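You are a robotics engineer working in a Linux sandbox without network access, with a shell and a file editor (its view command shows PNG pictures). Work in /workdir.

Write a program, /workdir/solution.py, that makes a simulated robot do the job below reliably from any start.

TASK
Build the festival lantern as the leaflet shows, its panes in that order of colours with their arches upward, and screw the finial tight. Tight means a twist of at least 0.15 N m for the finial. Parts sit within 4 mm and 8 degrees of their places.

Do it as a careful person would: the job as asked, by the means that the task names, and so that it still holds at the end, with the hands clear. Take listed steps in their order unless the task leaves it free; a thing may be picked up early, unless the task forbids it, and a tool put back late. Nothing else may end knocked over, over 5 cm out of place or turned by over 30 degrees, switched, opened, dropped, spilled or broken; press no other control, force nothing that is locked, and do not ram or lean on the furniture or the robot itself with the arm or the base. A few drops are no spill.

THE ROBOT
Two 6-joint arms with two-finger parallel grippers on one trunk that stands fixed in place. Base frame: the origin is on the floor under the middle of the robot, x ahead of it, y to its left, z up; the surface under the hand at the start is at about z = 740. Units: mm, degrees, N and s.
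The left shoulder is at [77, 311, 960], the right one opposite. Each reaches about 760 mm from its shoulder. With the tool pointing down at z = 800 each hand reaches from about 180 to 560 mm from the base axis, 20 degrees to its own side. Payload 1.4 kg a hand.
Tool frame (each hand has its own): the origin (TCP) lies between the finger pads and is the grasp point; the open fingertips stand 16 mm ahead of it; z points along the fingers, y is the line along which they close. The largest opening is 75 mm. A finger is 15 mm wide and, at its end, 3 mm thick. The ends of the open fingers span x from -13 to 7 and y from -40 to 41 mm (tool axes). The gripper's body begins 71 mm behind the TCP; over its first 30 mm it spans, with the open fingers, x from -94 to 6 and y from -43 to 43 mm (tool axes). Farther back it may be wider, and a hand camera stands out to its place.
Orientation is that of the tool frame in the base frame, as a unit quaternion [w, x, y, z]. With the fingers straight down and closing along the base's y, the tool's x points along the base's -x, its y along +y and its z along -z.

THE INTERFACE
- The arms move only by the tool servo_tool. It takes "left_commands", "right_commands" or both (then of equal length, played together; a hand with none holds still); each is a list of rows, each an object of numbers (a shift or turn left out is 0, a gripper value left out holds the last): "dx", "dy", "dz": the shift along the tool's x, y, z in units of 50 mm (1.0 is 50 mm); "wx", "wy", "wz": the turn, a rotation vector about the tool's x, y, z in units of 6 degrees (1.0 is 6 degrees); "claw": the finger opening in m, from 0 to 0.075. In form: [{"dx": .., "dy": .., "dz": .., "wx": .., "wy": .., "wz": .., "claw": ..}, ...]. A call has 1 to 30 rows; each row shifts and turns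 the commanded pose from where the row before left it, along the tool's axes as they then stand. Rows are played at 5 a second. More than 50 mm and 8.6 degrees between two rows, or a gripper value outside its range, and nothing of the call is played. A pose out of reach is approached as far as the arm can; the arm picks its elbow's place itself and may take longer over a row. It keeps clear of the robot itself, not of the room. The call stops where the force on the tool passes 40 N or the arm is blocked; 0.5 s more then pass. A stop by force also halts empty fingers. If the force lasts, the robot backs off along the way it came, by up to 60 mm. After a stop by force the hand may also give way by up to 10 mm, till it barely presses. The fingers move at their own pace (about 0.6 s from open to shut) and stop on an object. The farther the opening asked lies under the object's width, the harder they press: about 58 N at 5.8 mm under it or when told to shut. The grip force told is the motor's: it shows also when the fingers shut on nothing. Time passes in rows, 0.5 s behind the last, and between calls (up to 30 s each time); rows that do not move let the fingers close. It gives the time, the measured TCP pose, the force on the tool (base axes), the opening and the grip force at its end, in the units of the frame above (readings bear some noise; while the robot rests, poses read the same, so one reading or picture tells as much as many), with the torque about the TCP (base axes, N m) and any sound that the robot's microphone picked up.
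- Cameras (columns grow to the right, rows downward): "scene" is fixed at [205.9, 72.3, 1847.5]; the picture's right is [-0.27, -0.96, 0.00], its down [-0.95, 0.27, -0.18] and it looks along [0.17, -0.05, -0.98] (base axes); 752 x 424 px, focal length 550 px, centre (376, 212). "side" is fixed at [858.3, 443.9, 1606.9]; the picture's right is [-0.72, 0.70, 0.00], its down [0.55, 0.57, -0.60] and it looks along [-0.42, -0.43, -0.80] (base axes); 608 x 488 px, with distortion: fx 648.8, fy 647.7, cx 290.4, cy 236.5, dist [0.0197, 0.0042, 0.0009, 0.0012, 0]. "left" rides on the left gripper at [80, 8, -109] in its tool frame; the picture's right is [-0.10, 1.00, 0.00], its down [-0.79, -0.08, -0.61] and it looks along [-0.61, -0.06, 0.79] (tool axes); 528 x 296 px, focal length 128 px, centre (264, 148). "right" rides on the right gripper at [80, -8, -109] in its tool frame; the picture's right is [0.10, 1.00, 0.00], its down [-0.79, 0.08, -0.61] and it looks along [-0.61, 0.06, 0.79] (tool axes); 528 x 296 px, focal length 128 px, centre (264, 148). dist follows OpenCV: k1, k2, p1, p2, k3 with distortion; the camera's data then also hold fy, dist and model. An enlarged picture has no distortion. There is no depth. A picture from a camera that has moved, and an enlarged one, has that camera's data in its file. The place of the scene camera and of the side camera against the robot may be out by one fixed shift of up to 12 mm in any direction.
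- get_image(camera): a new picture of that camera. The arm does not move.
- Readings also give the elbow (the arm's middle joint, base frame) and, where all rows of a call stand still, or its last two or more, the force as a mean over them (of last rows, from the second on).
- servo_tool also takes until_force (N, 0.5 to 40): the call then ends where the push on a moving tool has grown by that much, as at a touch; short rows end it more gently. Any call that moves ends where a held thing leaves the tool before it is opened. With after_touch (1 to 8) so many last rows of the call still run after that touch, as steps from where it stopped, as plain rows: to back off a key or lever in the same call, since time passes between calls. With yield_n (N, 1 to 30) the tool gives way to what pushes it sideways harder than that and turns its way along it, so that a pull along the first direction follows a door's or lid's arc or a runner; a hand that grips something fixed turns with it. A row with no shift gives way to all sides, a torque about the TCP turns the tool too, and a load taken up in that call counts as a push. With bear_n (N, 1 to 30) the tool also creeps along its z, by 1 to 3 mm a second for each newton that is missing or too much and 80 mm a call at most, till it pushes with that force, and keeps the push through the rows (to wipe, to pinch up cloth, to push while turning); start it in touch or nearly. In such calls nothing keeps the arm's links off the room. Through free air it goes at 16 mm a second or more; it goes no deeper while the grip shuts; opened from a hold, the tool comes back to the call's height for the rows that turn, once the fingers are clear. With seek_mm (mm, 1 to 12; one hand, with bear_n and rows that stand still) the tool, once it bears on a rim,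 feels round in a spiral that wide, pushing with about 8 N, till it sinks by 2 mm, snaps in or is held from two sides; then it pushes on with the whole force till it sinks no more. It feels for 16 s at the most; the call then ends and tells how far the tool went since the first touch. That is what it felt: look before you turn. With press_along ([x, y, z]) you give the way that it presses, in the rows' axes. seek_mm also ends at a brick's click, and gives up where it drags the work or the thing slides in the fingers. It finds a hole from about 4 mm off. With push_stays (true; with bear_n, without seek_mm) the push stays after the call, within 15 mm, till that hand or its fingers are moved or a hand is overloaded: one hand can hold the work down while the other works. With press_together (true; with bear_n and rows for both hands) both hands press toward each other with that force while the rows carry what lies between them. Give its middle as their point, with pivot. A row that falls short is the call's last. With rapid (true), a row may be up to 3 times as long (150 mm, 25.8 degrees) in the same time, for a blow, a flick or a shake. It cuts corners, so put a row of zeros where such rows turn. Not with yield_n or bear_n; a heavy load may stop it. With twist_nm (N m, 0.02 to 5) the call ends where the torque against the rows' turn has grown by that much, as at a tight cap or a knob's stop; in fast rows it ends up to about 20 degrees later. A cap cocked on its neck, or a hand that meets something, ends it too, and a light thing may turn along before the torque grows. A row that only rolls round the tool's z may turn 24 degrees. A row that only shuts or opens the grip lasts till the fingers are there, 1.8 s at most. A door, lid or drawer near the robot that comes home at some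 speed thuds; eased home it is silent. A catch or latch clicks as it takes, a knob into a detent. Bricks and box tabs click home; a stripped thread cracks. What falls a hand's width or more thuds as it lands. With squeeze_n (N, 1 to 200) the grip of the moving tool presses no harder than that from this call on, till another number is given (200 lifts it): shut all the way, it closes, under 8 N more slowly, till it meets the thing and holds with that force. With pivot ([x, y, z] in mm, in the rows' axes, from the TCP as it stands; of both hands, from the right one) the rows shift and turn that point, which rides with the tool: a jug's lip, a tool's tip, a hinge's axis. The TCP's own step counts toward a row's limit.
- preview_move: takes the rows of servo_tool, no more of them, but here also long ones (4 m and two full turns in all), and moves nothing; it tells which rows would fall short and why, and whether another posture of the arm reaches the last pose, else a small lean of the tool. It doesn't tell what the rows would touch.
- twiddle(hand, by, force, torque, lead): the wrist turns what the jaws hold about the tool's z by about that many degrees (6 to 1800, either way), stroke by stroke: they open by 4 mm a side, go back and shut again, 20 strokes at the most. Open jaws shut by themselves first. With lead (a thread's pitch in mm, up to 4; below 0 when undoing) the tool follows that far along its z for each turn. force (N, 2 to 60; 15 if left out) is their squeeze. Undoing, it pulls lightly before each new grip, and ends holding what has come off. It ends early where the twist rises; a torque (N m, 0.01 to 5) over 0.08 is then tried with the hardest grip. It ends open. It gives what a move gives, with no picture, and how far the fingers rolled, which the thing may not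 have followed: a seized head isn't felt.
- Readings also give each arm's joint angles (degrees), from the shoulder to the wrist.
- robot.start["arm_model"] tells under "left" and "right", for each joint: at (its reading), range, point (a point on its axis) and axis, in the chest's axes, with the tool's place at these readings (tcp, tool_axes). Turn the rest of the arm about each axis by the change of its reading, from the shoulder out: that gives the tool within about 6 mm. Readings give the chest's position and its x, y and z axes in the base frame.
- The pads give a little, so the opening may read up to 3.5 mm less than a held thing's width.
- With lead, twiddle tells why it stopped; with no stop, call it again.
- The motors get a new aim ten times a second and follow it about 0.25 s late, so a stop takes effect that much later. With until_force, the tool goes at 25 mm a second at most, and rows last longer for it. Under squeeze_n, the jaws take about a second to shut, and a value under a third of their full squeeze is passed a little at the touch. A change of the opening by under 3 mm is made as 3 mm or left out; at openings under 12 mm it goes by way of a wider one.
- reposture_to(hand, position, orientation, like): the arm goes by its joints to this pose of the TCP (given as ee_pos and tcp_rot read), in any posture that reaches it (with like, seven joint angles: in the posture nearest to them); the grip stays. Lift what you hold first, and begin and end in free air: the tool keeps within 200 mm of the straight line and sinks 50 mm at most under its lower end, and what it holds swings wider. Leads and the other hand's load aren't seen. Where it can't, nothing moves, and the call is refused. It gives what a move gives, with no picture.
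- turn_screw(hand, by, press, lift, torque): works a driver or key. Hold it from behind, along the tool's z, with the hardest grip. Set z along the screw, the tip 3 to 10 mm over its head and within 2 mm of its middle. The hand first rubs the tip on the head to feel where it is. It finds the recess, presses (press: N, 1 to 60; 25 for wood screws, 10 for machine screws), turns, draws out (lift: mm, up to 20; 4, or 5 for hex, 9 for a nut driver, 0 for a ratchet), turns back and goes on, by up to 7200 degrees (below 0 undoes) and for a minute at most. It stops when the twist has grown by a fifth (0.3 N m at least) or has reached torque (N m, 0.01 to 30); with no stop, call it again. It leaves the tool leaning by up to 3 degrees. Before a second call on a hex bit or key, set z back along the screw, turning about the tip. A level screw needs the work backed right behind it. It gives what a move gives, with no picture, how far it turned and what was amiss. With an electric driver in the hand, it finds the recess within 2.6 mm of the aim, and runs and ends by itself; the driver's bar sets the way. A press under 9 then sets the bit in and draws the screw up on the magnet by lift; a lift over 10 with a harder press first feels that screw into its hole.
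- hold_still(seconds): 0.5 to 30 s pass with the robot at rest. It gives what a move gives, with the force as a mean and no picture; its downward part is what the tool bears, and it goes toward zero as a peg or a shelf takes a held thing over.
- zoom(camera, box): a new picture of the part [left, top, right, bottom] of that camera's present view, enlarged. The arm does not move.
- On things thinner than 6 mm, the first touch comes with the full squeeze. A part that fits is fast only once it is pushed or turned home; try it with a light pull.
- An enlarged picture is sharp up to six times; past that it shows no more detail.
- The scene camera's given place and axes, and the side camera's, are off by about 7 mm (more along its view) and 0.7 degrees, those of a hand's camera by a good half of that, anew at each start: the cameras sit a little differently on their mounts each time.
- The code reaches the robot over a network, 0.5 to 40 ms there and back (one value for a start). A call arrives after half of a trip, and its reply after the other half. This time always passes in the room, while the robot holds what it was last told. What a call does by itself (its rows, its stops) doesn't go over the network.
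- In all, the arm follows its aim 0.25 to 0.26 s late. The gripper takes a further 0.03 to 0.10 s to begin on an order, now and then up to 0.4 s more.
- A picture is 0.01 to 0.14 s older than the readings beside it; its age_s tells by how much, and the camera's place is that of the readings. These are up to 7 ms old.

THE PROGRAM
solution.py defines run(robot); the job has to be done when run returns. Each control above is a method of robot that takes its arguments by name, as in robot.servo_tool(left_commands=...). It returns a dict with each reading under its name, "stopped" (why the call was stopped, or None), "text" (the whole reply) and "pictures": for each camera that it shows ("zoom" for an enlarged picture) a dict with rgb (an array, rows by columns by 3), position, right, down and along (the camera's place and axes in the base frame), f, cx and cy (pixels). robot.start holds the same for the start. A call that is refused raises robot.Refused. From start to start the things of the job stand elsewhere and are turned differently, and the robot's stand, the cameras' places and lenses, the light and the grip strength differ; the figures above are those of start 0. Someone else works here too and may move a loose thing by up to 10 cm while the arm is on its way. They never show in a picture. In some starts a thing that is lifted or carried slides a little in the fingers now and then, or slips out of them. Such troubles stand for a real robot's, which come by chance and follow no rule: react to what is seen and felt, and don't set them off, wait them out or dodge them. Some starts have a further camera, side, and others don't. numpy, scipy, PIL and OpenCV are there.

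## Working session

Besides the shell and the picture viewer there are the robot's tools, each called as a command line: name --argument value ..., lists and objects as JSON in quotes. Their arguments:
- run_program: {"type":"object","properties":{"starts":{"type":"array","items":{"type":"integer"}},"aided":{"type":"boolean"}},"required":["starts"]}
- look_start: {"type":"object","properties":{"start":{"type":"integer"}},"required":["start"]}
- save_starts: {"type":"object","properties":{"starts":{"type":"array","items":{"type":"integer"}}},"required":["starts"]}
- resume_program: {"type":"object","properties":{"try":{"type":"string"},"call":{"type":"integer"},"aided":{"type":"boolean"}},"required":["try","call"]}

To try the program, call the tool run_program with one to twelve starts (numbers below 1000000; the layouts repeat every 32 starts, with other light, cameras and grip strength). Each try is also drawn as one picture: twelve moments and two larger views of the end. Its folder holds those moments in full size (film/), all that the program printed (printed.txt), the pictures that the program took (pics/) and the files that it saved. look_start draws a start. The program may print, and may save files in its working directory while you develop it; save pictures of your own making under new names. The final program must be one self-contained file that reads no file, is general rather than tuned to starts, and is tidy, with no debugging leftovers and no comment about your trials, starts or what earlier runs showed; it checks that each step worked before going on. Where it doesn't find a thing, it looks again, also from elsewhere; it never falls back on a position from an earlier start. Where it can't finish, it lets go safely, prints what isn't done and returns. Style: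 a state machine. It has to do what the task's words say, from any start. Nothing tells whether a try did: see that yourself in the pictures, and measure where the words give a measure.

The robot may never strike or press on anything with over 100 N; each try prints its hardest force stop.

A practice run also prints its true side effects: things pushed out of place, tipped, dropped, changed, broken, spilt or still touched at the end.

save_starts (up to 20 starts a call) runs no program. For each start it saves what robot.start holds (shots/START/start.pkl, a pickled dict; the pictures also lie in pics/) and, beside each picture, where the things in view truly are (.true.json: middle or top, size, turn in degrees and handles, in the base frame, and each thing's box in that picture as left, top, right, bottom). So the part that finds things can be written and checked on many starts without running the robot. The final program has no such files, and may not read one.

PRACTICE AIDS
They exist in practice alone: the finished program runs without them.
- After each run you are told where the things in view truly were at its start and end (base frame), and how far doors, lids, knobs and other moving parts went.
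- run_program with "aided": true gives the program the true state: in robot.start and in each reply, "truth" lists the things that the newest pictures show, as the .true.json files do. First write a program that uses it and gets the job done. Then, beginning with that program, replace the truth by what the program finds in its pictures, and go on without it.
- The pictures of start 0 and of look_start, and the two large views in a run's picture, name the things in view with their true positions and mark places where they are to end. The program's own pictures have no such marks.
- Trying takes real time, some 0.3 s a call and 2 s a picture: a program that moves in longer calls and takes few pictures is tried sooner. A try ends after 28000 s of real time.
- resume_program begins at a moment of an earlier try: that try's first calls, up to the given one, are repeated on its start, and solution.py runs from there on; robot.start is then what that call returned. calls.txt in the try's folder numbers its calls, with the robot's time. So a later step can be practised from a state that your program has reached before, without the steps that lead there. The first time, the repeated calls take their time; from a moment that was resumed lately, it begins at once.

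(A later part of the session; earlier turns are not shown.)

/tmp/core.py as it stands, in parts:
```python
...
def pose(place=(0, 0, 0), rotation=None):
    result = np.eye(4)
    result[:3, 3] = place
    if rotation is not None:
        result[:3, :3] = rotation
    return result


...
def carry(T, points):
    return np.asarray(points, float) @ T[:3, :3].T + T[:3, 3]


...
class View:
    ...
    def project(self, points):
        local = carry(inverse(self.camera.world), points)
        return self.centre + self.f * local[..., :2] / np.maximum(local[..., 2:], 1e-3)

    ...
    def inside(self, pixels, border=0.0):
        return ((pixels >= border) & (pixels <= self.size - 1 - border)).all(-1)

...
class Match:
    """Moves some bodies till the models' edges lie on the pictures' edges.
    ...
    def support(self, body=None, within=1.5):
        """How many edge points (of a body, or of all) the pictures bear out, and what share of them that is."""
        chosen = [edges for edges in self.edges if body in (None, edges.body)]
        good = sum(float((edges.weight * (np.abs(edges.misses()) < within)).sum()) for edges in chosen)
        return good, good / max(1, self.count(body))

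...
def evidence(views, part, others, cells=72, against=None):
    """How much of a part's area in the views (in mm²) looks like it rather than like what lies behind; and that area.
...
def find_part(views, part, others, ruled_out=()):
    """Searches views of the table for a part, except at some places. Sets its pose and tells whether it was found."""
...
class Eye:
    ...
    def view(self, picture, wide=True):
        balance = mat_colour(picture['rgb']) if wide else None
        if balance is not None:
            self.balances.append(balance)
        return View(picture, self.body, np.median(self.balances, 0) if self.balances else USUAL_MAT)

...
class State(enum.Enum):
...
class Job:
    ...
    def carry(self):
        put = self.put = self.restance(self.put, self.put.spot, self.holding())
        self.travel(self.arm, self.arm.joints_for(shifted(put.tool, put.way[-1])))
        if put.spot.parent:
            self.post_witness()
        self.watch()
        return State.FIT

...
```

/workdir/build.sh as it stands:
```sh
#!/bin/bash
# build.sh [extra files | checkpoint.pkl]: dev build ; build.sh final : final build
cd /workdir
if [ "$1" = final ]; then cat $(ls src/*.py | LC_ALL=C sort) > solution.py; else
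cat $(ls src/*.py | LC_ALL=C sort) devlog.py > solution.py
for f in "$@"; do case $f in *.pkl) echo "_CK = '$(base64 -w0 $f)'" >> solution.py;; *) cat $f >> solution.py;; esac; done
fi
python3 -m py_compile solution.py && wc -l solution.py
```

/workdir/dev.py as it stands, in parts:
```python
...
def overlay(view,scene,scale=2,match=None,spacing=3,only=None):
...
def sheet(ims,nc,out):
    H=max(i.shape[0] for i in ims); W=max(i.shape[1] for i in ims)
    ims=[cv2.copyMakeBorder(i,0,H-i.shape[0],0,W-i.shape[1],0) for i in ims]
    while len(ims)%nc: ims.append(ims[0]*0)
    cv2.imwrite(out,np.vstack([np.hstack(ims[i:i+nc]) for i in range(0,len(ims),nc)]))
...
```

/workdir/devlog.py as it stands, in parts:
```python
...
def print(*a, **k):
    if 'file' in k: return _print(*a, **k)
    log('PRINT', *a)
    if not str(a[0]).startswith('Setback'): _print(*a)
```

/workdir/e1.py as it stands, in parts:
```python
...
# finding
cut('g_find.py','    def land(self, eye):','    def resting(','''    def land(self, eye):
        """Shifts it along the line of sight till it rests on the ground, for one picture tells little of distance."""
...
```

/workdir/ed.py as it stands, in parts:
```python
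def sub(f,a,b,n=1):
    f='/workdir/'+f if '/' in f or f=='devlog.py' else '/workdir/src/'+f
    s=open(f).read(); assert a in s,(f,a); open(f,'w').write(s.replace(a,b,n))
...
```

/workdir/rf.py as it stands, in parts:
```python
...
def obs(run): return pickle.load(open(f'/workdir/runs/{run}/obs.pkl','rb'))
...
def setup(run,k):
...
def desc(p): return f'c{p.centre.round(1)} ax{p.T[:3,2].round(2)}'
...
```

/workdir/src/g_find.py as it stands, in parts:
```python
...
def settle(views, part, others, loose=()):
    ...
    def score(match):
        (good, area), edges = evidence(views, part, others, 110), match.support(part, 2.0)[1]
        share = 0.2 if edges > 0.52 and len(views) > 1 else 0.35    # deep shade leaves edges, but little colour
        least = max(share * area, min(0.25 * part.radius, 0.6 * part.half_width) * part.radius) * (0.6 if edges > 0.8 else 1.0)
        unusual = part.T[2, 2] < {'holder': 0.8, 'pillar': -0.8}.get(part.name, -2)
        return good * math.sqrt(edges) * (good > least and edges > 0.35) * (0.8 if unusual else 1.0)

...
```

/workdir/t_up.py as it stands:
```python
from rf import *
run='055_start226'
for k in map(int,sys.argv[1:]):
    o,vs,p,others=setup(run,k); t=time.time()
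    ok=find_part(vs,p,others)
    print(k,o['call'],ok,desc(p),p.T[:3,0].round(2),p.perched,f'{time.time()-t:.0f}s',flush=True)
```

```bash
cd /workdir && export OMP_NUM_THREADS=1 OPENBLAS_NUM_THREADS=1 && tail -3 /tmp/reg.txt | cut -c1-150; cat > t_reg2.py <<'E'
from rf import *
for run,k in [('045_start102',14),('045_start104',14),('051_start166',14),('045_start96',4),('048_start111',14)]:
    print(run,[(o['call'],o['find'],o['ok'],carry(o['T'],[0,0,7]).round()) for o in obs(run) if o['n']==-1 and o['name']=='bead'][:7])
    o,vs,p,others=setup(run,k)
    for _ in range(2):
        ok=find_part(vs,p,others); v=min(vs,key=lambda view: np.abs(view.project(p.centre) / view.size - 0.5).max())
        m=Match([v],others+[p],{p:[.01]*6},[4],[p],3.0); print('  ',ok,desc(p),np.round(evidence([v],p,others,110)),np.round(m.support(p,2),2))
E
python3 t_reg2.py | sed 's/array//g'
```

```text
same 055_start226 219 @790 find_part blue was False [-65. 325.  46.] [ 0.  -0.1  1. ] now False [-65. 325.  46.] [ 0.  -0.1  1. ]
same 055_start236 164 @511 find_near green was True [ 50. 272.  43.] [ 0. -0.  1.] now True [ 50. 272.  43.] [ 0. -0.  1.]
same 055_start245 178 @629 find_near pillar was False [-7. 74. 69.] [-0. -0.  1.] now False [-7. 74. 69.] [-0. -0.  1.]
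045_start102 [(10, 'find_part', False, ([0., 0., 7.])), (10, 'find_part', False, ([0., 0., 7.])), (40, 'find_part', False, ([0., 0., 7.])), (47, 'find_part', False, ([0., 0., 7.])), (54, 'find_part', np.True_, ([-221., -253.,   -2.])), (1140, 'find_near', np.True_, ([-221., -254.,   -2.])), (1213, 'find_near', np.True_, ([  2.,  -1., 186.]))]
   True c[220.5 397.3   1.5] ax[-0.13 -0.44  0.89] [520. 583.] [2.  0.5]
   True c[219.5 398.4   1.5] ax[-0.27 -0.4   0.88] [500. 591.] [2.  0.5]
045_start104 [(10, 'find_part', False, ([0., 0., 7.])), (10, 'find_part', False, ([0., 0., 7.])), (40, 'find_part', False, ([0., 0., 7.])), (47, 'find_part', False, ([0., 0., 7.])), (54, 'find_part', np.True_, ([ 58., 244.,  11.])), (882, 'find_near', False, ([ 58., 244.,  11.])), (890, 'find_part', False, ([ 58., 244.,  11.]))]
   False c[0.  0.  7.2] ax[0. 0. 1.] [0. 0.] [0. 0.]
   True c[-42.   39.5  28.7] ax[ 0.5  -0.85 -0.15] [122. 423.] [12.87  0.68]
051_start166 [(10, 'find_part', False, ([0., 0., 7.])), (10, 'find_part', False, ([0., 0., 7.])), (40, 'find_part', False, ([0., 0., 7.])), (47, 'find_part', False, ([0., 0., 7.])), (54, 'find_part', np.True_, ([-221., -254.,   -2.])), (956, 'find_near', np.True_, ([-221., -254.,   -2.]))]
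   False c[0.  0.  7.2] ax[0. 0. 1.] [0. 0.] [0. 0.]
   False c[0.  0.  7.2] ax[0. 0. 1.] [0. 0.] [0. 0.]
045_start96 [(10, 'find_part', False, ([0., 0., 7.])), (10, 'find_part', False, ([0., 0., 7.])), (40, 'find_part', np.True_, ([ 102., -427.,   -2.]))]
   True c[ 100.8 -427.9   -1.8] ax[ 0. -0.  1.] [558. 566.] [25.29  0.82]
   False c[ 100.8 -427.9   -1.8] ax[ 0. -0.  1.] [558. 566.] [25.29  0.82]
048_start111 [(10, 'find_part', False, ([0., 0., 7.])), (10, 'find_part', False, ([0., 0., 7.])), (40, 'find_part', False, ([0., 0., 7.])), (47, 'find_part', False, ([0., 0., 7.])), (54, 'find_part', np.True_, ([  -9., -475.,   -2.]))]
   True c[  -9.3 -474.2   -1.9] ax[-0. -0.  1.] [936. 970.] [13.    0.81]
   True c[  -9.4 -474.1   -1.9] ax[ 0. -0.  1.] [936. 970.] [12.   0.8]
```

```bash
cd /workdir && export OMP_NUM_THREADS=1 OPENBLAS_NUM_THREADS=1 && cat > t_reg3.py <<'E'
from rf import *
ims=[]
for run,k,P in [('045_start102',14,(220.5,397.3,0)),('045_start104',14,(-42,40,28))]:
    o,vs,p,others=setup(run,k); p.T=pose(np.array(P)-p.middle)
    for v in vs:
        if v.inside(v.project(p.centre)[None])[0]:
            im=overlay(v,others+[p],1,only=[p,others[0]]); cv2.circle(im,tuple(np.round(v.project(p.centre)).astype(int)),30,(0,0,255),1); ims.append(im)
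sheet(ims,2,'v/a.png')
E
python3 t_reg3.py
```

```text
(no output)
```

View /workdir/v/a.png

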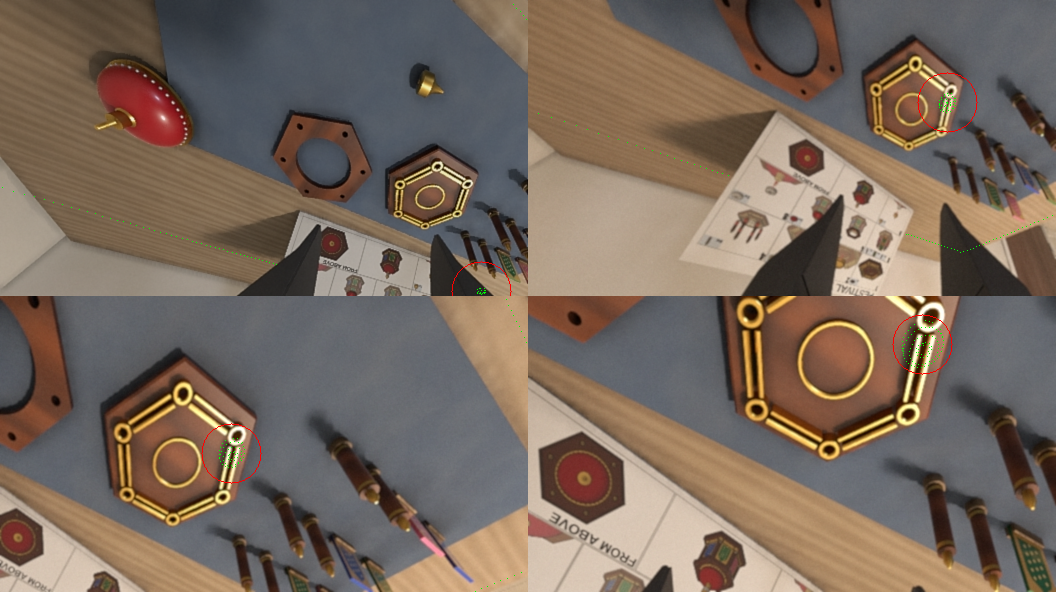

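```bash
cd /workdir && export OMP_NUM_THREADS=1 OPENBLAS_NUM_THREADS=1 && python3 - <<'E'
from ed import *
sub('g_find.py',"min(0.25 * part.radius, 0.6 * part.half_width) * part.radius) * (0.6 if edges > 0.8 else 1.0)\n","min(0.25 * part.radius, 0.6 * part.half_width) * part.radius * (0.6 if edges > 0.8 else 1.0))\n")
E
python3 t_up.py 175 191 207; python3 t_reg2.py | sed 's/array//g' | grep -A2 start104; ./build.sh final; python3 lint.py
```

```text
175 633 True c[-92.3 482.8  34. ] ax[ 0. -0. -1.] [-1.   -0.05 -0.  ] False 1s
191 690 True c[-92.4 482.8  34. ] ax[ 0. -0. -1.] [-1.   -0.05 -0.  ] False 1s
207 747 True c[-92.4 482.8  34. ] ax[ 0. -0. -1.] [-1.   -0.05 -0.  ] False 1s
045_start104 [(10, 'find_part', False, ([0., 0., 7.])), (10, 'find_part', False, ([0., 0., 7.])), (40, 'find_part', False, ([0., 0., 7.])), (47, 'find_part', False, ([0., 0., 7.])), (54, 'find_part', np.True_, ([ 58., 244.,  11.])), (882, 'find_near', False, ([ 58., 244.,  11.])), (890, 'find_part', False, ([ 58., 244.,  11.]))]
   False c[0.  0.  7.2] ax[0. 0. 1.] [0. 0.] [0. 0.]
   False c[0.  0.  7.2] ax[0. 0. 1.] [0. 0.] [0. 0.]
2825 solution.py
unused arg lines eye
2826 lines; >120: 54 >125: 18 >130: 0 max 128
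```

```bash
cd /workdir && cat > xs.py <<'E'

_choose0 = Job.choose
def _short(self):
    if sum(step.part is not None for step in self.steps) >= 3:
        return State.FINISH
    return _choose0(self)
Job.choose = _short
E
./build.sh xs.py && cp -r src src_056
```

```text
2979 solution.py
```

run_program --starts '[236,226,233,231]' --aided true

```text
start 236: the program ran to its end; ended at 213 s after 211 calls; force stops 0; side effects: none; picture: runs/056_start236/film.png
truly, at the start (base frame, mm): lantern pillar middle [465.0, 215.0, 802.0], turned -90.0 degrees; lantern pane middle [465.0, 342.0, 792.0], turned -90.0 degrees; lantern pillar middle [540.0, 215.0, 802.0], turned -90.0 degrees; lantern pane middle [540.0, 422.0, 792.0], turned -90.0 degrees; lantern pillar middle [615.0, 215.0, 802.0], turned -90.0 degrees; lantern pane middle [540.0, 342.0, 792.0], turned -90.0 degrees; lantern pillar middle [465.0, 270.0, 802.0], turned -90.0 degrees; lantern pane middle [615.0, 422.0, 792.0], turned -90.0 degrees; lantern pillar middle [540.0, 270.0, 802.0], turned -90.0 degrees; lantern pane middle [615.0, 342.0, 792.0], turned -90.0 degrees; lantern pillar middle [615.0, 270.0, 802.0], turned -90.0 degrees; lantern pane middle [465.0, 422.0, 792.0], turned -90.0 degrees; candle holder middle [401.0, 178.0, 757.0], turned 155.0 degrees; battery candle middle [341.0, -10.0, 766.0], turned -133.0 degrees; roof ring middle [621.0, -139.0, 755.0], turned 7.0 degrees; lantern dome middle [678.0, -339.0, 794.0], turned 132.0 degrees
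truly, at the end (base frame, mm): lantern pillar middle [622.0, 36.0, 818.0], turned -110.0 degrees; lantern pane middle [465.0, 342.0, 792.0], turned -90.0 degrees; lantern pillar middle [540.0, 215.0, 802.0], turned -90.0 degrees; lantern pane middle [540.0, 422.0, 792.0], turned -90.0 degrees; lantern pillar middle [615.0, 215.0, 802.0], turned -90.0 degrees; lantern pane middle [540.0, 342.0, 792.0], turned -90.0 degrees; lantern pillar middle [465.0, 270.0, 802.0], turned -90.0 degrees; lantern pane middle [615.0, 422.0, 792.0], turned -90.0 degrees; lantern pillar middle [540.0, 270.0, 802.0], turned -90.0 degrees; lantern pane middle [615.0, 342.0, 792.0], turned -90.0 degrees; lantern pillar middle [615.0, 270.0, 802.0], turned -90.0 degrees; lantern pane middle [465.0, 422.0, 792.0], turned -90.0 degrees; candle holder middle [566.0, 70.0, 773.0], turned 165.0 degrees; battery candle middle [566.0, 70.0, 799.0], turned -84.0 degrees; roof ring middle [621.0, -139.0, 755.0], turned 7.0 degrees; lantern dome middle [678.0, -339.0, 794.0], turned 132.0 degrees
Not done: pillar, pillar, pillar, pillar, pillar, green, pink, blue, blue, pink, green, ring, dome, bead, finial

start 226: the program ran to its end; ended at 228 s after 193 calls; force stops 0; side effects: none; picture: runs/056_start226/film.png
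truly, at the start (base frame, mm): lantern pillar middle [365.0, 65.0, 802.0], turned -90.0 degrees; lantern pane middle [365.0, 192.0, 792.0], turned -90.0 degrees; lantern pillar middle [440.0, 65.0, 802.0], turned -90.0 degrees; lantern pane middle [440.0, 272.0, 792.0], turned -90.0 degrees; lantern pillar middle [515.0, 65.0, 802.0], turned -90.0 degrees; lantern pane middle [440.0, 192.0, 792.0], turned -90.0 degrees; lantern pillar middle [365.0, 120.0, 802.0], turned -90.0 degrees; lantern pane middle [515.0, 272.0, 792.0], turned -90.0 degrees; lantern pillar middle [440.0, 120.0, 802.0], turned -90.0 degrees; lantern pane middle [515.0, 192.0, 792.0], turned -90.0 degrees; lantern pillar middle [515.0, 120.0, 802.0], turned -90.0 degrees; lantern pane middle [365.0, 272.0, 792.0], turned -90.0 degrees; candle holder middle [329.0, -5.0, 757.0], turned 96.0 degrees; battery candle middle [245.0, -17.0, 770.0], turned -35.0 degrees; roof ring middle [455.0, -347.0, 755.0], turned -90.0 degrees; lantern dome middle [481.0, -522.0, 790.0], turned 106.0 degrees
truly, at the end (base frame, mm): lantern pillar middle [522.0, -113.0, 818.0], turned -130.0 degrees; lantern pane middle [365.0, 192.0, 792.0], turned -90.0 degrees; lantern pillar middle [440.0, 65.0, 802.0], turned -90.0 degrees; lantern pane middle [440.0, 272.0, 792.0], turned -90.0 degrees; lantern pillar middle [515.0, 65.0, 802.0], turned -90.0 degrees; lantern pane middle [440.0, 192.0, 792.0], turned -90.0 degrees; lantern pillar middle [365.0, 120.0, 802.0], turned -90.0 degrees; lantern pane middle [515.0, 272.0, 792.0], turned -90.0 degrees; lantern pillar middle [440.0, 120.0, 802.0], turned -90.0 degrees; lantern pane middle [515.0, 192.0, 792.0], turned -90.0 degrees; lantern pillar middle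 [515.0, 120.0, 802.0], turned -90.0 degrees; lantern pane middle [365.0, 272.0, 792.0], turned -90.0 degrees; candle holder middle [465.0, -79.0, 773.0], turned 58.0 degrees; battery candle middle [464.0, -79.0, 799.0], turned 88.0 degrees; roof ring middle [455.0, -347.0, 755.0], turned -90.0 degrees; lantern dome middle [481.0, -522.0, 790.0], turned 106.0 degrees
Not done: pillar, pillar, pillar, pillar, pillar, pink, green, blue, blue, green, pink, ring, dome, bead, finial

start 233: the program ran to its end; ended at 312 s after 246 calls; force stops 0; side effects: none; picture: runs/056_start233/film.png
truly, at the start (base frame, mm): lantern pillar middle [315.0, 115.0, 802.0], turned -90.0 degrees; lantern pane middle [315.0, 242.0, 792.0], turned -90.0 degrees; lantern pillar middle [390.0, 115.0, 802.0], turned -90.0 degrees; lantern pane middle [390.0, 322.0, 792.0], turned -90.0 degrees; lantern pillar middle [465.0, 115.0, 802.0], turned -90.0 degrees; lantern pane middle [390.0, 242.0, 792.0], turned -90.0 degrees; lantern pillar middle [315.0, 170.0, 802.0], turned -90.0 degrees; lantern pane middle [465.0, 322.0, 792.0], turned -90.0 degrees; lantern pillar middle [390.0, 170.0, 802.0], turned -90.0 degrees; lantern pane middle [465.0, 242.0, 792.0], turned -90.0 degrees; lantern pillar middle [465.0, 170.0, 802.0], turned -90.0 degrees; lantern pane middle [315.0, 322.0, 792.0], turned -90.0 degrees; candle holder middle [241.0, -38.0, 757.0], turned 87.0 degrees; battery candle middle [200.0, -336.0, 771.0], turned 48.0 degrees; roof ring middle [357.0, -230.0, 755.0], turned 98.0 degrees; lantern dome middle [422.0, -401.0, 794.0], turned 175.0 degrees
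truly, at the end (base frame, mm): lantern pillar middle [472.0, -63.0, 818.0], turned -120.0 degrees; lantern pane middle [315.0, 242.0, 792.0], turned -90.0 degrees; lantern pillar middle [390.0, 115.0, 802.0], turned -90.0 degrees; lantern pane middle [390.0, 322.0, 792.0], turned -90.0 degrees; lantern pillar middle [465.0, 115.0, 802.0], turned -90.0 degrees; lantern pane middle [390.0, 242.0, 792.0], turned -90.0 degrees; lantern pillar middle [315.0, 170.0, 802.0], turned -90.0 degrees; lantern pane middle [465.0, 322.0, 792.0], turned -90.0 degrees; lantern pillar middle [390.0, 170.0, 802.0], turned -90.0 degrees; lantern pane middle [465.0, 242.0, 792.0], turned -90.0 degrees; lantern pillar middle [465.0, 170.0, 802.0], turned -90.0 degrees; lantern pane middle [315.0, 322.0, 792.0], turned -90.0 degrees; candle holder middle [416.0, -30.0, 773.0], turned 5.0 degrees; battery candle middle [416.0, -30.0, 799.0], turned -147.0 degrees; roof ring middle [357.0, -230.0, 755.0], turned 98.0 degrees; lantern dome middle [422.0, -401.0, 794.0], turned 175.0 degrees
Not done: pillar, pillar, pillar, pillar, pillar, pink, green, blue, blue, green, pink, ring, dome, bead, finial

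start 231: the program ran to its end; ended at 235 s after 228 calls; force stops 0; side effects: none; picture: runs/056_start231/film.png
truly, at the start (base frame, mm): lantern pillar middle [415.0, 65.0, 802.0], turned -90.0 degrees; lantern pane middle [415.0, 192.0, 792.0], turned -90.0 degrees; lantern pillar middle [490.0, 65.0, 802.0], turned -90.0 degrees; lantern pane middle [490.0, 272.0, 792.0], turned -90.0 degrees; lantern pillar middle [565.0, 65.0, 802.0], turned -90.0 degrees; lantern pane middle [490.0, 192.0, 792.0], turned -90.0 degrees; lantern pillar middle [415.0, 120.0, 802.0], turned -90.0 degrees; lantern pane middle [565.0, 272.0, 792.0], turned -90.0 degrees; lantern pillar middle [490.0, 120.0, 802.0], turned -90.0 degrees; lantern pane middle [565.0, 192.0, 792.0], turned -90.0 degrees; lantern pillar middle [565.0, 120.0, 802.0], turned -90.0 degrees; lantern pane middle [415.0, 272.0, 792.0], turned -90.0 degrees; candle holder middle [504.0, -482.0, 757.0], turned 40.0 degrees; battery candle middle [325.0, -13.0, 775.0], turned -143.0 degrees; roof ring middle [514.0, -318.0, 755.0], turned 90.0 degrees; lantern dome middle [633.0, -473.0, 794.0], turned 87.0 degrees
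truly, at the end (base frame, mm): lantern pillar middle [573.0, -113.0, 818.0], turned -130.0 degrees; lantern pane middle [415.0, 192.0, 792.0], turned -90.0 degrees; lantern pillar middle [490.0, 65.0, 802.0], turned -90.0 degrees; lantern pane middle [490.0, 272.0, 792.0], turned -90.0 degrees; lantern pillar middle [565.0, 65.0, 802.0], turned -90.0 degrees; lantern pane middle [490.0, 192.0, 792.0], turned -90.0 degrees; lantern pillar middle [415.0, 120.0, 802.0], turned -90.0 degrees; lantern pane middle [565.0, 272.0, 792.0], turned -90.0 degrees; lantern pillar middle [490.0, 120.0, 802.0], turned -90.0 degrees; lantern pane middle [565.0, 192.0, 792.0], turned -90.0 degrees; lantern pillar middle [565.0, 120.0, 802.0], turned -90.0 degrees; lantern pane middle [415.0, 272.0, 792.0], turned -90.0 degrees; candle holder middle [515.0, -80.0, 773.0], turned 101.0 degrees; battery candle middle [514.0, -80.0, 799.0], turned 174.0 degrees; roof ring middle [514.0, -318.0, 755.0], turned 90.0 degrees; lantern dome middle [633.0, -473.0, 794.0], turned 87.0 degrees
Not done: pillar, pillar, pillar, pillar, pillar, pink, green, blue, blue, green, pink, ring, dome, bead, finial
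```

```bash
cd /workdir && ./build.sh final && python3 lint.py && cp solution.py solution_057_final.py && grep -n "truth\|open(.*['\"]\|pickle\|import " solution.py | head -20
```

```text
2825 solution.py
unused arg lines eye
2826 lines; >120: 54 >125: 18 >130: 0 max 128
10:import contextlib
11:import copy
12:import dataclasses
13:import enum
14:import functools
15:import itertools
16:import math
18:import cv2
19:import numpy as np
20:from scipy.spatial import ConvexHull, KDTree
21:from scipy.spatial.transform import Rotation
```

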